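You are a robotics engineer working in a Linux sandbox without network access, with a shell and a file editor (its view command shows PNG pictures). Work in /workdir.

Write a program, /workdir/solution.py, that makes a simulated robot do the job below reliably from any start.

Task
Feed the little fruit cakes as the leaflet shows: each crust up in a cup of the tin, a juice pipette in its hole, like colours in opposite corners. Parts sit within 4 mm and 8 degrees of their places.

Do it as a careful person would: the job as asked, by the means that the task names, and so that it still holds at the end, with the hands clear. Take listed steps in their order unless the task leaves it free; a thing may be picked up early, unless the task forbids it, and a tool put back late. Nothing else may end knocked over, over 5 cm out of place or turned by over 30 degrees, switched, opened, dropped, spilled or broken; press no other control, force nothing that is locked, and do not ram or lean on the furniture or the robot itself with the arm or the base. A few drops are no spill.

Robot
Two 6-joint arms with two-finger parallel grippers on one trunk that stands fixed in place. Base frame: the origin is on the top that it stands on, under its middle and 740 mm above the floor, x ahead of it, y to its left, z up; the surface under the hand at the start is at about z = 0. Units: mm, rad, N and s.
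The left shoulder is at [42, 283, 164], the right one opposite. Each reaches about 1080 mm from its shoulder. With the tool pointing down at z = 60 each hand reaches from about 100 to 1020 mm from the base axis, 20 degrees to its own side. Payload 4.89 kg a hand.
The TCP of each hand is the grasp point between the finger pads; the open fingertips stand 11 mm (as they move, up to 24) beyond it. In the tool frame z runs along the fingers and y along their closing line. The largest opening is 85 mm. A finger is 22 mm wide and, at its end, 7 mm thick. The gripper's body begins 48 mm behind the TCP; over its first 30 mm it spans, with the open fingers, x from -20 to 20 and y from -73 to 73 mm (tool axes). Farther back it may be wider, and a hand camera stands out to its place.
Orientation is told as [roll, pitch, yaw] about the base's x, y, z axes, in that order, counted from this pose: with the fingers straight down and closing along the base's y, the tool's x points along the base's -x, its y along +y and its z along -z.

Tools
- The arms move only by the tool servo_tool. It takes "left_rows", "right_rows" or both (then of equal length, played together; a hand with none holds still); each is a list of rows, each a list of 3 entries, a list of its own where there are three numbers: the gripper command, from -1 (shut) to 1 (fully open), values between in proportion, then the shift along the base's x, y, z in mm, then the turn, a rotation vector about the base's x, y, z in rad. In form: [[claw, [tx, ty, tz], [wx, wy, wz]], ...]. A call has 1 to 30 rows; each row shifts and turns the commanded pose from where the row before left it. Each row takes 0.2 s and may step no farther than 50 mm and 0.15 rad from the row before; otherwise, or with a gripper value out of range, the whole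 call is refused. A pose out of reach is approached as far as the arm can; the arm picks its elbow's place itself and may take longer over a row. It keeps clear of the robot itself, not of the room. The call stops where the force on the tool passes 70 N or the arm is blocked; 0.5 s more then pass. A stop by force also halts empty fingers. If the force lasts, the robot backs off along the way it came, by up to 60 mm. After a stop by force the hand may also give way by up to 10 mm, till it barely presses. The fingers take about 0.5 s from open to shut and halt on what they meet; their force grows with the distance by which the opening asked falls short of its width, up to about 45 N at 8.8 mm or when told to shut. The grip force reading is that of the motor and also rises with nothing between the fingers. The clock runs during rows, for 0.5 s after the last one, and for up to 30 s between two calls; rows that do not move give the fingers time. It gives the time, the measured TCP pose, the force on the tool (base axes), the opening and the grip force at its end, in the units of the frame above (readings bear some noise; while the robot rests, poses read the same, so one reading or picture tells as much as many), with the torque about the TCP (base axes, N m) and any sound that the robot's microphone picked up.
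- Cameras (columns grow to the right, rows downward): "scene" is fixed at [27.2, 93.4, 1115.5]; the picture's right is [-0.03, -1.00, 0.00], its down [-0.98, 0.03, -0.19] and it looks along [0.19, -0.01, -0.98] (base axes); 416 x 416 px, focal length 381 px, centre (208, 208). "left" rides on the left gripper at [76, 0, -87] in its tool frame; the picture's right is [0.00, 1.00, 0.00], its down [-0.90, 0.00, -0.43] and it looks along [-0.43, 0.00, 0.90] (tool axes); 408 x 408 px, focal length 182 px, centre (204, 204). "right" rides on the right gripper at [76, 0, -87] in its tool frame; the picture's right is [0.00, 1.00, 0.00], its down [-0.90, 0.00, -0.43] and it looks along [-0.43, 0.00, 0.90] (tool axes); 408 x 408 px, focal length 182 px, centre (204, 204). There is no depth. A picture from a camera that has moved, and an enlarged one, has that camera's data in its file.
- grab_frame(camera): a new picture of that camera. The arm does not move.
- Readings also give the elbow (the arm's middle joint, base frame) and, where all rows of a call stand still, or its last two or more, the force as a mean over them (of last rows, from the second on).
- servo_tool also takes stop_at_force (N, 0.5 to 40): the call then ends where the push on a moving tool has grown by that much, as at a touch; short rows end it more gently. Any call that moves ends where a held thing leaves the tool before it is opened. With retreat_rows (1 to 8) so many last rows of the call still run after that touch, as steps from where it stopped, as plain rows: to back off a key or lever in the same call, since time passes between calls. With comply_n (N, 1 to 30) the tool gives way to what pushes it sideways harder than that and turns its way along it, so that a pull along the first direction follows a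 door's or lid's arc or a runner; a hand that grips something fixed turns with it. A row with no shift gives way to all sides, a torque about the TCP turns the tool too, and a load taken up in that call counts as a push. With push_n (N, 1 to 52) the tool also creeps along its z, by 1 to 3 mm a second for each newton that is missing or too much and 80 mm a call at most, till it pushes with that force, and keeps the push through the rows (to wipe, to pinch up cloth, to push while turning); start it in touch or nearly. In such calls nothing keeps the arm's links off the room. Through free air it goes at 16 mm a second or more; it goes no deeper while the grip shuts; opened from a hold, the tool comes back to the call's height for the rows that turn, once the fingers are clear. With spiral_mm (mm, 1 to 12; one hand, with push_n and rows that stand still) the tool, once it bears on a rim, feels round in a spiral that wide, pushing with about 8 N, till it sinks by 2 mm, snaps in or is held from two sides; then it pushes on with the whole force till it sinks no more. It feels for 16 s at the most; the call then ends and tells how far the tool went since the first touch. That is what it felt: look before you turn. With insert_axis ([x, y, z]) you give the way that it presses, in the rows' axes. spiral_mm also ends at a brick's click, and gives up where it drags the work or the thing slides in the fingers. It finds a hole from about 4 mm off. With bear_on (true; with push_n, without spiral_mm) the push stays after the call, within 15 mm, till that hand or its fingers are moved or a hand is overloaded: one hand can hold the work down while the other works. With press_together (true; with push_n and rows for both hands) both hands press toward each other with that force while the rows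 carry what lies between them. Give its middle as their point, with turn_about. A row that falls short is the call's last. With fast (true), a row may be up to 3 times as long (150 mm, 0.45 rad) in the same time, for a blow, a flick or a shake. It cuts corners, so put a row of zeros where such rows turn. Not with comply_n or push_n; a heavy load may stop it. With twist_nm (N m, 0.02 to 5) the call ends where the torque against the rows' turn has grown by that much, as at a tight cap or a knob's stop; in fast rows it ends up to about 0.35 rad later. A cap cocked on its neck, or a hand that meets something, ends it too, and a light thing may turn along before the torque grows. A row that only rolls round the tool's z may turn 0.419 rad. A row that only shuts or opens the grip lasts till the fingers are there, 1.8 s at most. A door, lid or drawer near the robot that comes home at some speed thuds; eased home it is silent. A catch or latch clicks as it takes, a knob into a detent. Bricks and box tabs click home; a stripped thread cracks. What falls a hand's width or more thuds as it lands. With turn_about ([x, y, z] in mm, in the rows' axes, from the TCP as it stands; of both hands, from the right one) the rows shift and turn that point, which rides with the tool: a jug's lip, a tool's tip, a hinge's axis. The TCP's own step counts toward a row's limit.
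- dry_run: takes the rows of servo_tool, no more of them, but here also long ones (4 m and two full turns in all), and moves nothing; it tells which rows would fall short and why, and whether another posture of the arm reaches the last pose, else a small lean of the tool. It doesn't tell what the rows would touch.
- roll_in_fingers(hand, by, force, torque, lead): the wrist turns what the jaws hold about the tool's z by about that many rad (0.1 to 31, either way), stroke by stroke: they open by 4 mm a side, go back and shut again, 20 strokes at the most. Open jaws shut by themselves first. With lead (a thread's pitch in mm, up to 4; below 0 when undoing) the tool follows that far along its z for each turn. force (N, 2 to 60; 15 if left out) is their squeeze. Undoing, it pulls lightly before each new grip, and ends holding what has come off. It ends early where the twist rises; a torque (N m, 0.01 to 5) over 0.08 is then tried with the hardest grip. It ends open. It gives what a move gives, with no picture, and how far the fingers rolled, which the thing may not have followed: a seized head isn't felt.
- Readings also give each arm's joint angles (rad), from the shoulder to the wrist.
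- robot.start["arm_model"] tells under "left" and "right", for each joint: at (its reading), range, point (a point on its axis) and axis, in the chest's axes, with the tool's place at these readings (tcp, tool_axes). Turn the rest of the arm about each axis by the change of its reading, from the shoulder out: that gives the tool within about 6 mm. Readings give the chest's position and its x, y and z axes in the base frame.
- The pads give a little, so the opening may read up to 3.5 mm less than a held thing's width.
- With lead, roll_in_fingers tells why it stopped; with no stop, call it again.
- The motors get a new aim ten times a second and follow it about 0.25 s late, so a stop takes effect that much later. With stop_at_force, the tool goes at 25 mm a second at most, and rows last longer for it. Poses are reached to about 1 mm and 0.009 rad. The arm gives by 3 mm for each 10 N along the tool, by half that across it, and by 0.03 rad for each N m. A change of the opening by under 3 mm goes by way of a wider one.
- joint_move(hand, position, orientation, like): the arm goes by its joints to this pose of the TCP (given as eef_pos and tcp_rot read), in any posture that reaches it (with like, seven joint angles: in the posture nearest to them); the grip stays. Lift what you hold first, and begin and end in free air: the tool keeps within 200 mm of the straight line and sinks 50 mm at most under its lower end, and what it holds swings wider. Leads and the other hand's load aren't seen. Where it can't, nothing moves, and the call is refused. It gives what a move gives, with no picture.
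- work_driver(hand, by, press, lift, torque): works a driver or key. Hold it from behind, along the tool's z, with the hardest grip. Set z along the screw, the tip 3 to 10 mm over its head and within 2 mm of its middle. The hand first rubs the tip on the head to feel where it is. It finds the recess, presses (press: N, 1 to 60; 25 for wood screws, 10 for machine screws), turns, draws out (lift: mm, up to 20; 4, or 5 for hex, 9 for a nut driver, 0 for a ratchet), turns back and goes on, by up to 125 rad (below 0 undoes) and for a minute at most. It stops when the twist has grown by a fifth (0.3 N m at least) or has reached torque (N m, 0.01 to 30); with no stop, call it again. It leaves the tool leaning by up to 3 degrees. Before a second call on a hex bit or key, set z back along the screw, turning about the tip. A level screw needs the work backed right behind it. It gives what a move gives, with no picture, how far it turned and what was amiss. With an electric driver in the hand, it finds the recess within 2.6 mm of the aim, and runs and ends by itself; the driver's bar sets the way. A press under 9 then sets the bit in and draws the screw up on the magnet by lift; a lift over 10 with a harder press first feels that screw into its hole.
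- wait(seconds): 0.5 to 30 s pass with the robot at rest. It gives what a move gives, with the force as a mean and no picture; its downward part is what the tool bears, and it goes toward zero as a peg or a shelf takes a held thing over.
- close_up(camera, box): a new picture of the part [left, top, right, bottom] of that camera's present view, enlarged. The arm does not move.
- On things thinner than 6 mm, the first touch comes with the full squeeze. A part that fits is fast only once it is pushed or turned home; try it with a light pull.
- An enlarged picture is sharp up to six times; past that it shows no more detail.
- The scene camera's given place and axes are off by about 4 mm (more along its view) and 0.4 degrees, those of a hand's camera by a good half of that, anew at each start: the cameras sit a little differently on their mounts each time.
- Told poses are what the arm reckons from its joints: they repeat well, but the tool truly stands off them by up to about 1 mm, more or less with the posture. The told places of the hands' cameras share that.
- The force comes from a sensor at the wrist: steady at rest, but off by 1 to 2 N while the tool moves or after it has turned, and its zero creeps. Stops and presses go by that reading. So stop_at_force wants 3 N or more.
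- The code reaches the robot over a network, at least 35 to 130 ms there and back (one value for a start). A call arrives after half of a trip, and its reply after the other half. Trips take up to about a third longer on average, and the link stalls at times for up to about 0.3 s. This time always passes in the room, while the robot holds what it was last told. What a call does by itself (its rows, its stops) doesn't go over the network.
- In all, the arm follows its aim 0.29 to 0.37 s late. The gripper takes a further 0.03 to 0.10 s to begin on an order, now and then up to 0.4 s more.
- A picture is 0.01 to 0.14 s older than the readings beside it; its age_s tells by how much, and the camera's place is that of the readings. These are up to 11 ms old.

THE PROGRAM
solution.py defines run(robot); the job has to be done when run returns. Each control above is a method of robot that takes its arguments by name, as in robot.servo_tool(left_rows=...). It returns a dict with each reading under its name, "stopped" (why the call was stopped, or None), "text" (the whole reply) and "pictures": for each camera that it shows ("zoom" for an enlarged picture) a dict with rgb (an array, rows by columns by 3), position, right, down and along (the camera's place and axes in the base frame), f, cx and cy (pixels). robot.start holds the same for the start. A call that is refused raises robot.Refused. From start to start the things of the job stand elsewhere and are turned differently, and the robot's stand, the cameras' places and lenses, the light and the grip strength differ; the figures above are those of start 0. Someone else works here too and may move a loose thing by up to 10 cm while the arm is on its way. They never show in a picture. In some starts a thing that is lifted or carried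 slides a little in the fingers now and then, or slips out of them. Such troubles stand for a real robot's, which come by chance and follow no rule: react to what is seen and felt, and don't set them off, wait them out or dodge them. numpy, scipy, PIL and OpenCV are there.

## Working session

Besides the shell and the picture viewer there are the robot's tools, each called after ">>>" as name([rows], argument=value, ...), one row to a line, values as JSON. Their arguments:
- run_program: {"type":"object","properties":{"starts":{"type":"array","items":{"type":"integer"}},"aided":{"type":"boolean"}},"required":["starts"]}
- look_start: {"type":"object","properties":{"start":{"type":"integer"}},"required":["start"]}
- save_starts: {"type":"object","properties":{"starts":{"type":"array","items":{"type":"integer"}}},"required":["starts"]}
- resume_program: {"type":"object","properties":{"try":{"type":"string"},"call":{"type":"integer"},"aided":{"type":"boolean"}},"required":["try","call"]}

Start 0 reads:
time: 0.0
left_eef_pos: [513.3, 226.2, 282.0]
left_tcp_rot: [0.0, 0.0, 0.0]
left_contact_force: [0.0, 0.0, 0.0]
left_wrist_torque: [0.0, 0.0, 0.0]
left_opening: 85.2
left_grip_force: 0.1
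left_joint angles: [0.129, -0.03, 0.0, 1.766, 1.738, 1.571, 0.129]
left_elbow: [46.9, 415.1, 589.1]
right_eef_pos: [593.2, -192.9, 280.1]
right_tcp_rot: [0.0, 0.0, -0.002]
right_contact_force: [0.0, 0.0, 0.0]
right_wrist_torque: [0.0, 0.0, 0.0]
right_opening: 85.2
right_grip_force: 0.1
right_joint angles: [0.169, 0.182, 0.0, 1.543, 1.723, 1.571, 0.171]
right_elbow: [134.0, -400.0, 582.1]
chest position: [0.1, 0.0, 164.1]
chest axes: [[1.0, 0.0, 0.0], [0.0, 1.0, 0.0], [0.0, 0.0, 1.0]]
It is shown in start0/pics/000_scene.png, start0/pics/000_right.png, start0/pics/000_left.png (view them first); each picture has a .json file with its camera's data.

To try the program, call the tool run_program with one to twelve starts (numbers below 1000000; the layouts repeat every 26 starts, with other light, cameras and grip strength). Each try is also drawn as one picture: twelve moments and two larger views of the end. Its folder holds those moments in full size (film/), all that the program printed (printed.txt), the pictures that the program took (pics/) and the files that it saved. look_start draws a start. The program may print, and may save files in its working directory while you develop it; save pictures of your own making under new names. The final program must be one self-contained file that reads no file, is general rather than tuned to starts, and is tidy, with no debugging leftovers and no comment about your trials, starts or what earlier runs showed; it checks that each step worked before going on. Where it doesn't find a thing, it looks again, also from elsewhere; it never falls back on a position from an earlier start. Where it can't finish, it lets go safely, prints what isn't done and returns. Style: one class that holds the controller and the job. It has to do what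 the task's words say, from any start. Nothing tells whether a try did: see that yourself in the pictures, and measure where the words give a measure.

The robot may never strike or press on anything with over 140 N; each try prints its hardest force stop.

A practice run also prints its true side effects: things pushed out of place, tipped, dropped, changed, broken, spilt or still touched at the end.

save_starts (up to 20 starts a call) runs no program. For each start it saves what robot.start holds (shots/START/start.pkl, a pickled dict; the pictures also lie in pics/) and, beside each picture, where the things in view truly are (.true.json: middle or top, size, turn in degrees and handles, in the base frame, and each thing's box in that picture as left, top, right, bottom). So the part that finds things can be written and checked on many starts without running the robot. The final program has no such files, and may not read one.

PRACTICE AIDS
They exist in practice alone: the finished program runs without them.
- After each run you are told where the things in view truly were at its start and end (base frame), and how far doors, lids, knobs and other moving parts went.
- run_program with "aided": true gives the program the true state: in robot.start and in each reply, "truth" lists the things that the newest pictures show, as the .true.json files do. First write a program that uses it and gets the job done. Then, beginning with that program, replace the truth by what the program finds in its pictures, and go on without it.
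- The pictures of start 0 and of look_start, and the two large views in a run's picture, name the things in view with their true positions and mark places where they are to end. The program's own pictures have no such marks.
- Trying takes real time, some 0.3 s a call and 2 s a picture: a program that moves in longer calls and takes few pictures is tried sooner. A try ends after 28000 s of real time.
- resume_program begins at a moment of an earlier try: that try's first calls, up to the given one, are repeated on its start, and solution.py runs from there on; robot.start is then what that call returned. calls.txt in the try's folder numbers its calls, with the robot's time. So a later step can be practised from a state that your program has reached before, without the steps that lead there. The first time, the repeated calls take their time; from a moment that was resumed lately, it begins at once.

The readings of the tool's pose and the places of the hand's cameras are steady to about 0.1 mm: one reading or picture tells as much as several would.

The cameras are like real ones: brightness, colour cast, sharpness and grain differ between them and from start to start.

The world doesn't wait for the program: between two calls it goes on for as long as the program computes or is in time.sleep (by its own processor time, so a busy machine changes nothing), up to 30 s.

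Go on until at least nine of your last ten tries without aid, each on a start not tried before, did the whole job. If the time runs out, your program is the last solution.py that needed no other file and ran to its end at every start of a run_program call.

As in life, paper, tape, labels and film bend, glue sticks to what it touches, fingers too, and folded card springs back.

```bash
cd /workdir; ls -laR . | head -50; cat start0/pics/*.json; nproc; free -g
```

```text
.:
total 16
drwxr-xr-x  4 agent agent 4096 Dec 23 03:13 .
drwxr-xr-x 22 root  root  4096 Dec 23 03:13 ..
drwxr-xr-x  2 agent agent 4096 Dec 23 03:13 pics
drwxr-xr-x  3 agent agent 4096 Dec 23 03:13 start0

./pics:
total 8
drwxr-xr-x 2 agent agent 4096 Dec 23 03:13 .
drwxr-xr-x 4 agent agent 4096 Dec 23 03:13 ..

./start0:
total 12
drwxr-xr-x 3 agent agent 4096 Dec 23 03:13 .
drwxr-xr-x 4 agent agent 4096 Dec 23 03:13 ..
drwxr-xr-x 2 agent agent 4096 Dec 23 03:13 pics

./start0/pics:
total 876
drwxr-xr-x 2 agent agent   4096 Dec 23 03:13 .
drwxr-xr-x 3 agent agent   4096 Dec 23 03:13 ..
-rw-r--r-- 1 agent agent    191 Jan  1  1970 000_left.json
-rw-r--r-- 1 agent agent 278991 Jan  1  1970 000_left.png
-rw-r--r-- 1 agent agent    193 Jan  1  1970 000_right.json
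-rw-r--r-- 1 agent agent 266755 Jan  1  1970 000_right.png
-rw-r--r-- 1 agent agent    192 Jan  1  1970 000_scene.json
-rw-r--r-- 1 agent agent 321875 Jan  1  1970 000_scene.png
{"position": [437.3, 226.8, 368.7], "right": [-0.0019, 1.0, -0.0005], "down": [0.902, 0.0019, 0.4316], "along": [0.4316, 0.0004, -0.902], "f": 181.6, "cx": 204.0, "cy": 204.0, "age_s": 0.045}{"position": [517.9, -192.3, 367.7], "right": [-0.0004, 1.0, 0.0002], "down": [0.9025, 0.0003, 0.4307], "along": [0.4307, 0.0004, -0.9025], "f": 181.6, "cx": 204.0, "cy": 204.0, "age_s": 0.034}{"position": [27.2, 93.4, 1115.5], "right": [-0.0305, -0.9995, 0.0], "down": [-0.9814, 0.03, -0.1895], "along": [0.1894, -0.0058, -0.9819], "f": 381.4, "cx": 208.0, "cy": 208.0, "age_s": 0.04}2
               total        used        free      shared  buff/cache   available
Mem:               3           0           3           0           0           3
Swap:              0           0           0
```

View /workdir/start0/pics/000_scene.png

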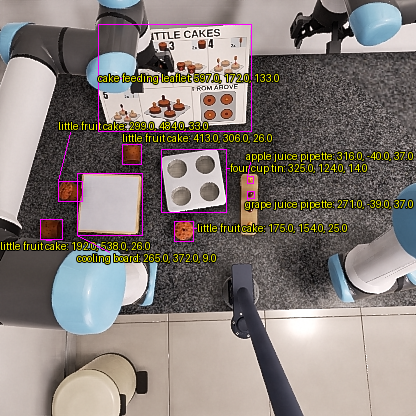

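View /workdir/start0/pics/000_right.png

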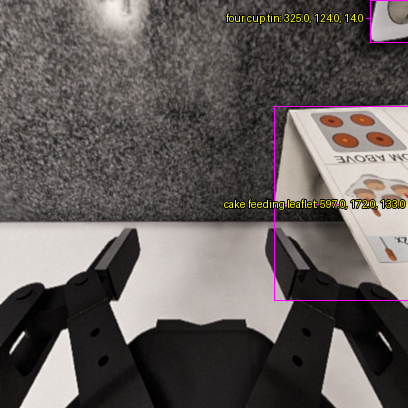

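View /workdir/start0/pics/000_left.png

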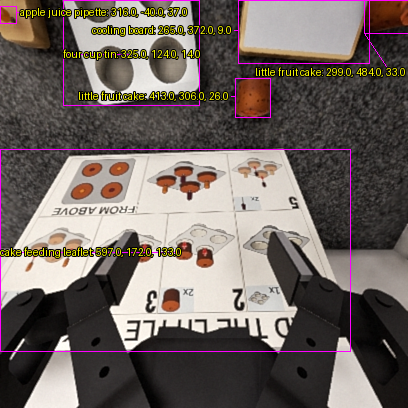

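>>> save_starts(starts=[0,1,2,3,4,5,6,7,8,9,10,11,12,13,14,15,16,17,18,19])

```text
shots/0: start.pkl, pics/000_scene.true.json, pics/000_right.true.json, pics/000_left.true.json
shots/1: start.pkl, pics/000_scene.true.json, pics/000_right.true.json, pics/000_left.true.json
shots/2: start.pkl, pics/000_scene.true.json, pics/000_right.true.json, pics/000_left.true.json
shots/3: start.pkl, pics/000_scene.true.json, pics/000_right.true.json, pics/000_left.true.json
shots/4: start.pkl, pics/000_scene.true.json, pics/000_right.true.json, pics/000_left.true.json
shots/5: start.pkl, pics/000_scene.true.json, pics/000_right.true.json, pics/000_left.true.json
shots/6: start.pkl, pics/000_scene.true.json, pics/000_right.true.json, pics/000_left.true.json
shots/7: start.pkl, pics/000_scene.true.json, pics/000_right.true.json, pics/000_left.true.json
shots/8: start.pkl, pics/000_scene.true.json, pics/000_right.true.json, pics/000_left.true.json
shots/9: start.pkl, pics/000_scene.true.json, pics/000_right.true.json, pics/000_left.true.json
shots/10: start.pkl, pics/000_scene.true.json, pics/000_right.true.json, pics/000_left.true.json
shots/11: start.pkl, pics/000_scene.true.json, pics/000_right.true.json, pics/000_left.true.json
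shots/12: start.pkl, pics/000_scene.true.json, pics/000_right.true.json, pics/000_left.true.json
shots/13: start.pkl, pics/000_scene.true.json, pics/000_right.true.json, pics/000_left.true.json
shots/14: start.pkl, pics/000_scene.true.json, pics/000_right.true.json, pics/000_left.true.json
shots/15: start.pkl, pics/000_scene.true.json, pics/000_right.true.json, pics/000_left.true.json
shots/16: start.pkl, pics/000_scene.true.json, pics/000_right.true.json, pics/000_left.true.json
shots/17: start.pkl, pics/000_scene.true.json, pics/000_right.true.json, pics/000_left.true.json
shots/18: start.pkl, pics/000_scene.true.json, pics/000_right.true.json, pics/000_left.true.json
shots/19: start.pkl, pics/000_scene.true.json, pics/000_right.true.json, pics/000_left.true.json
```

>>> save_starts(starts=[20,21,22,23,24,25])

```text
shots/20: start.pkl, pics/000_scene.true.json, pics/000_right.true.json, pics/000_left.true.json
shots/21: start.pkl, pics/000_scene.true.json, pics/000_right.true.json, pics/000_left.true.json
shots/22: start.pkl, pics/000_scene.true.json, pics/000_right.true.json, pics/000_left.true.json
shots/23: start.pkl, pics/000_scene.true.json, pics/000_right.true.json, pics/000_left.true.json
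shots/24: start.pkl, pics/000_scene.true.json, pics/000_right.true.json, pics/000_left.true.json
shots/25: start.pkl, pics/000_scene.true.json, pics/000_right.true.json, pics/000_left.true.json
```

```bash
cd /workdir; ls shots/0/pics; cat shots/0/pics/000_scene.true.json; echo; cat shots/1/pics/000_scene.true.json; python3 -c "
import pickle
d=pickle.load(open('shots/0/start.pkl','rb'))
for k,v in d.items():
    if k!='pictures': print(k,v)
print({k:(v if k!='rgb' else v.shape) for k,v in d['pictures']['scene'].items()})
"; python3 -V; pip list 2>/dev/null
```

```text
000_left.json
000_left.png
000_left.true.json
000_right.json
000_right.png
000_right.true.json
000_scene.json
000_scene.png
000_scene.true.json
{"time_s": 0.0, "things": [{"name": "four cup tin", "centre": [325.0, 124.0, 14.0], "size": [172.0, 172.0, 27.0], "yaw": -83.0, "tilt": 0, "foot_top_z": [0.0, 27.0], "box": [161, 149, 226, 212]}, {"name": "little fruit cake", "centre": [192.0, 538.0, 26.0], "size": [55.0, 55.0, 50.0], "yaw": -180.0, "tilt": 86, "foot_top_z": [-14.0, 67.0], "box": [40, 219, 62, 239]}, {"name": "little fruit cake", "centre": [175.0, 154.0, 25.0], "size": [55.0, 55.0, 50.0], "yaw": -127.0, "tilt": 0, "foot_top_z": [0.0, 50.0], "box": [174, 221, 193, 241]}, {"name": "little fruit cake", "centre": [413.0, 306.0, 26.0], "size": [55.0, 55.0, 50.0], "yaw": -109.0, "tilt": 86, "foot_top_z": [-8.0, 60.0], "box": [122, 144, 141, 164]}, {"name": "apple juice pipette", "centre": [316.0, -40.0, 37.0], "size": [15.0, 15.0, 66.0], "yaw": -94.0, "tilt": 2, "foot_top_z": [4.0, 70.0], "box": [247, 176, 253, 183]}, {"name": "little fruit cake", "centre": [299.0, 484.0, 33.0], "size": [55.0, 55.0, 50.0], "yaw": 117.0, "tilt": 27, "foot_top_z": [-6.0, 72.0], "box": [58, 181, 82, 201]}, {"name": "grape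 juice pipette", "centre": [271.0, -39.0, 37.0], "size": [15.0, 15.0, 66.0], "yaw": -94.0, "tilt": 2, "foot_top_z": [4.0, 70.0], "box": [247, 191, 254, 198]}, {"name": "cake feeding leaflet", "centre": [597.0, 172.0, 133.0], "size": [420.0, 193.0, 265.0], "yaw": -88.0, "tilt": 0, "foot_top_z": [0.0, 265.0], "box": [98, 24, 251, 131]}, {"name": "cooling board", "centre": [265.0, 372.0, 9.0], "size": [176.0, 176.0, 18.0], "yaw": -94.0, "tilt": 0, "foot_top_z": [0.0, 18.0], "box": [77, 173, 142, 235]}]}
{"time_s": 0.0, "things": [{"name": "four cup tin", "centre": [306.0, -21.0, 14.0], "size": [172.0, 172.0, 27.0], "yaw": -88.0, "tilt": 0, "foot_top_z": [0.0, 27.0], "box": [165, 200, 255, 284]}, {"name": "little fruit cake", "centre": [290.0, 239.0, 43.0], "size": [55.0, 55.0, 50.0], "yaw": -36.0, "tilt": 0, "foot_top_z": [18.0, 68.0], "box": [87, 261, 114, 288]}, {"name": "apple juice pipette", "centre": [224.0, -181.0, 37.0], "size": [15.0, 15.0, 66.0], "yaw": -86.0, "tilt": 2, "foot_top_z": [4.0, 70.0], "box": [283, 244, 291, 254]}, {"name": "little fruit cake", "centre": [106.0, -96.0, 25.0], "size": [55.0, 55.0, 50.0], "yaw": 78.0, "tilt": 0, "foot_top_z": [0.0, 50.0], "box": [256, 298, 282, 325]}, {"name": "grape juice pipette", "centre": [268.0, -178.0, 37.0], "size": [15.0, 15.0, 66.0], "yaw": -86.0, "tilt": 2, "foot_top_z": [4.0, 70.0], "box": [275, 227, 283, 237]}, {"name": "little fruit cake", "centre": [123.0, 147.0, 25.0], "size": [55.0, 55.0, 50.0], "yaw": 9.0, "tilt": 0, "foot_top_z": [0.0, 50.0], "box": [146, 322, 172, 350]}, {"name": "apple juice pipette", "centre": [356.0, -170.0, 37.0], "size": [15.0, 15.0, 66.0], "yaw": -86.0, "tilt": 2, "foot_top_z": [4.0, 70.0], "box": [259, 196, 266, 205]}, {"name": "little fruit cake", "centre": [447.0, 298.0, 26.0],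 "size": [55.0, 55.0, 50.0], "yaw": -83.0, "tilt": 86, "foot_top_z": [-14.0, 67.0], "box": [52, 211, 78, 237]}, {"name": "grape juice pipette", "centre": [311.0, -175.0, 37.0], "size": [15.0, 15.0, 66.0], "yaw": -86.0, "tilt": 2, "foot_top_z": [4.0, 70.0], "box": [267, 211, 275, 221]}, {"name": "cake feeding leaflet", "centre": [556.0, -69.0, 133.0], "size": [420.0, 193.0, 265.0], "yaw": -86.0, "tilt": 0, "foot_top_z": [0.0, 265.0], "box": [96, 43, 287, 210]}, {"name": "pipette rack", "centre": [290.0, -176.0, 15.0], "size": [48.0, 176.0, 30.0], "yaw": -86.0, "tilt": 0, "foot_top_z": [0.0, 30.0], "box": [250, 195, 297, 267]}, {"name": "cooling board", "centre": [299.0, 216.0, 9.0], "size": [176.0, 176.0, 18.0], "yaw": -83.0, "tilt": 0, "foot_top_z": [0.0, 18.0], "box": [66, 227, 161, 323]}]}stopped None
text time: 0.0
left_eef_pos: [513.3, 226.2, 282.0]
left_tcp_rot: [0.0, 0.0, 0.0]
left_contact_force: [0.0, 0.0, 0.0]
left_wrist_torque: [0.0, 0.0, 0.0]
left_opening: 85.2
left_grip_force: 0.1
left_joint angles: [0.129, -0.03, 0.0, 1.766, 1.738, 1.571, 0.129]
left_elbow: [46.9, 415.1, 589.1]
right_eef_pos: [593.2, -192.9, 280.1]
right_tcp_rot: [0.0, 0.0, -0.002]
right_contact_force: [0.0, 0.0, 0.0]
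right_wrist_torque: [0.0, 0.0, 0.0]
right_opening: 85.2
right_grip_force: 0.1
right_joint angles: [0.169, 0.182, 0.0, 1.543, 1.723, 1.571, 0.171]
right_elbow: [134.0, -400.0, 582.1]
chest position: [0.1, 0.0, 164.1]
chest axes: [[1.0, 0.0, 0.0], [0.0, 1.0, 0.0], [0.0, 0.0, 1.0]]
time 0.0
left_eef_pos [513.3, 226.2, 282.0]
left_tcp_rot [0.0, 0.0, 0.0]
left_contact_force [0.0, 0.0, 0.0]
left_wrist_torque [0.0, 0.0, 0.0]
left_opening 85.2
left_grip_force 0.1
left_joint angles [0.129, -0.03, 0.0, 1.766, 1.738, 1.571, 0.129]
left_elbow [46.9, 415.1, 589.1]
right_eef_pos [593.2, -192.9, 280.1]
right_tcp_rot [0.0, 0.0, -0.002]
right_contact_force [0.0, 0.0, 0.0]
right_wrist_torque [0.0, 0.0, 0.0]
right_opening 85.2
right_grip_force 0.1
right_joint angles [0.169, 0.182, 0.0, 1.543, 1.723, 1.571, 0.171]
right_elbow [134.0, -400.0, 582.1]
chest position [0.1, 0.0, 164.1]
chest axes [[1.0, 0.0, 0.0], [0.0, 1.0, 0.0], [0.0, 0.0, 1.0]]
arm_model {'left': {'at': [0.12846, -0.02932, 0.0, 1.76645, 1.73782, 1.57097, 0.12881], 'range': [[-2.96706, 2.96706], [-1.65806, 1.95477], [0.0, 0.0], [0.03491, 2.86234], [-1.15192, 4.76475], [-2.96706, 2.96706], [-3.05433, 3.05433]], 'point': [[60.0, 420.0, 0.0], [42.3, 283.1, 0.0], [42.3, 283.1, 0.0], [46.7, 414.7, 424.9], [430.1, 365.2, 360.0], [413.9, 239.2, 360.0], [513.1, 226.4, 260.0]], 'axis': [[0.0, 0.0, -1.0], [0.128, 0.9918, 0.0], [0.0, 0.0, 0.0], [0.128, 0.9918, 0.0], [-0.128, -0.9918, 0.0], [0.9918, -0.128, 0.0007], [-0.0007, -0.0001, 1.0]], 'slides': [False, False, False, False, False, False, False], 'tcp': [513.2, 226.4, 118.0], 'tool_axes': [[-1.0, -0.0005, -0.0007], [-0.0005, 1.0, 0.0001], [0.0007, 0.0001, -1.0]]}, 'right': {'at': [0.1693, 0.18117, 0.0, 1.54287, 1.72351, 1.57045, 0.17034], 'range': [[-2.96706, 2.96706], [-1.65806, 1.95477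], [0.0, 0.0], [0.03491, 2.86234], [-1.15192, 4.76475], [-2.96706, 2.96706], [-3.05433, 3.05433]], 'point': [[60.0, -420.0, 0.0], [36.8, -284.0, 0.0], [36.8, -284.0, 0.0], [134.3, -400.2, 418.1], [516.2, -334.9, 358.2], [494.8, -209.8, 358.2], [593.3, -192.9, 258.2]], 'axis': [[0.0, 0.0, 1.0], [-0.1685, 0.9857, 0.0], [0.0, 0.0, 0.0], [-0.1685, 0.9857, 0.0], [0.1685, -0.9857, 0.0], [-0.9857, -0.1685, 0.0006], [-0.0007, 0.0002, -1.0]], 'slides': [False, False, False, False, False, False, False], 'tcp': [593.2, -192.9, 116.1], 'tool_axes': [[-1.0, 0.0011, 0.0007], [0.0011, 1.0, 0.0002], [-0.0007, 0.0002, -1.0]]}}
{'position': array([  27.2,   93.4, 1115.5]), 'right': array([-0.0305, -0.9995,  0.    ]), 'down': array([-0.9814,  0.03  , -0.1895]), 'along': array([ 0.1894, -0.0058, -0.9819]), 'f': 381.4, 'cx': 208.0, 'cy': 208.0, 'age_s': 0.04, 'rgb': (416, 416, 3)}
Python 3.13.15
```

```bash
cd /workdir; mkdir -p my; python3 -c "
import pickle, numpy as np, cv2
ims=[pickle.load(open(f'shots/{i}/start.pkl','rb'))['pictures']['scene']['rgb'] for i in range(26)]
for k in range(3):
    s=ims[k*9:k*9+9]
    while len(s)<9: s.append(np.zeros_like(s[0]))
    s=[cv2.putText(np.ascontiguousarray(a).copy(),str(k*9+j),(5,405),0,1,(255,255,0),2) for j,a in enumerate(s)]
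    m=np.vstack([np.hstack(s[r*3:r*3+3]) for r in range(3)])
    cv2.imwrite(f'my/mont{k}.png',m[...,::-1])
"
```

```text
(no output)
```

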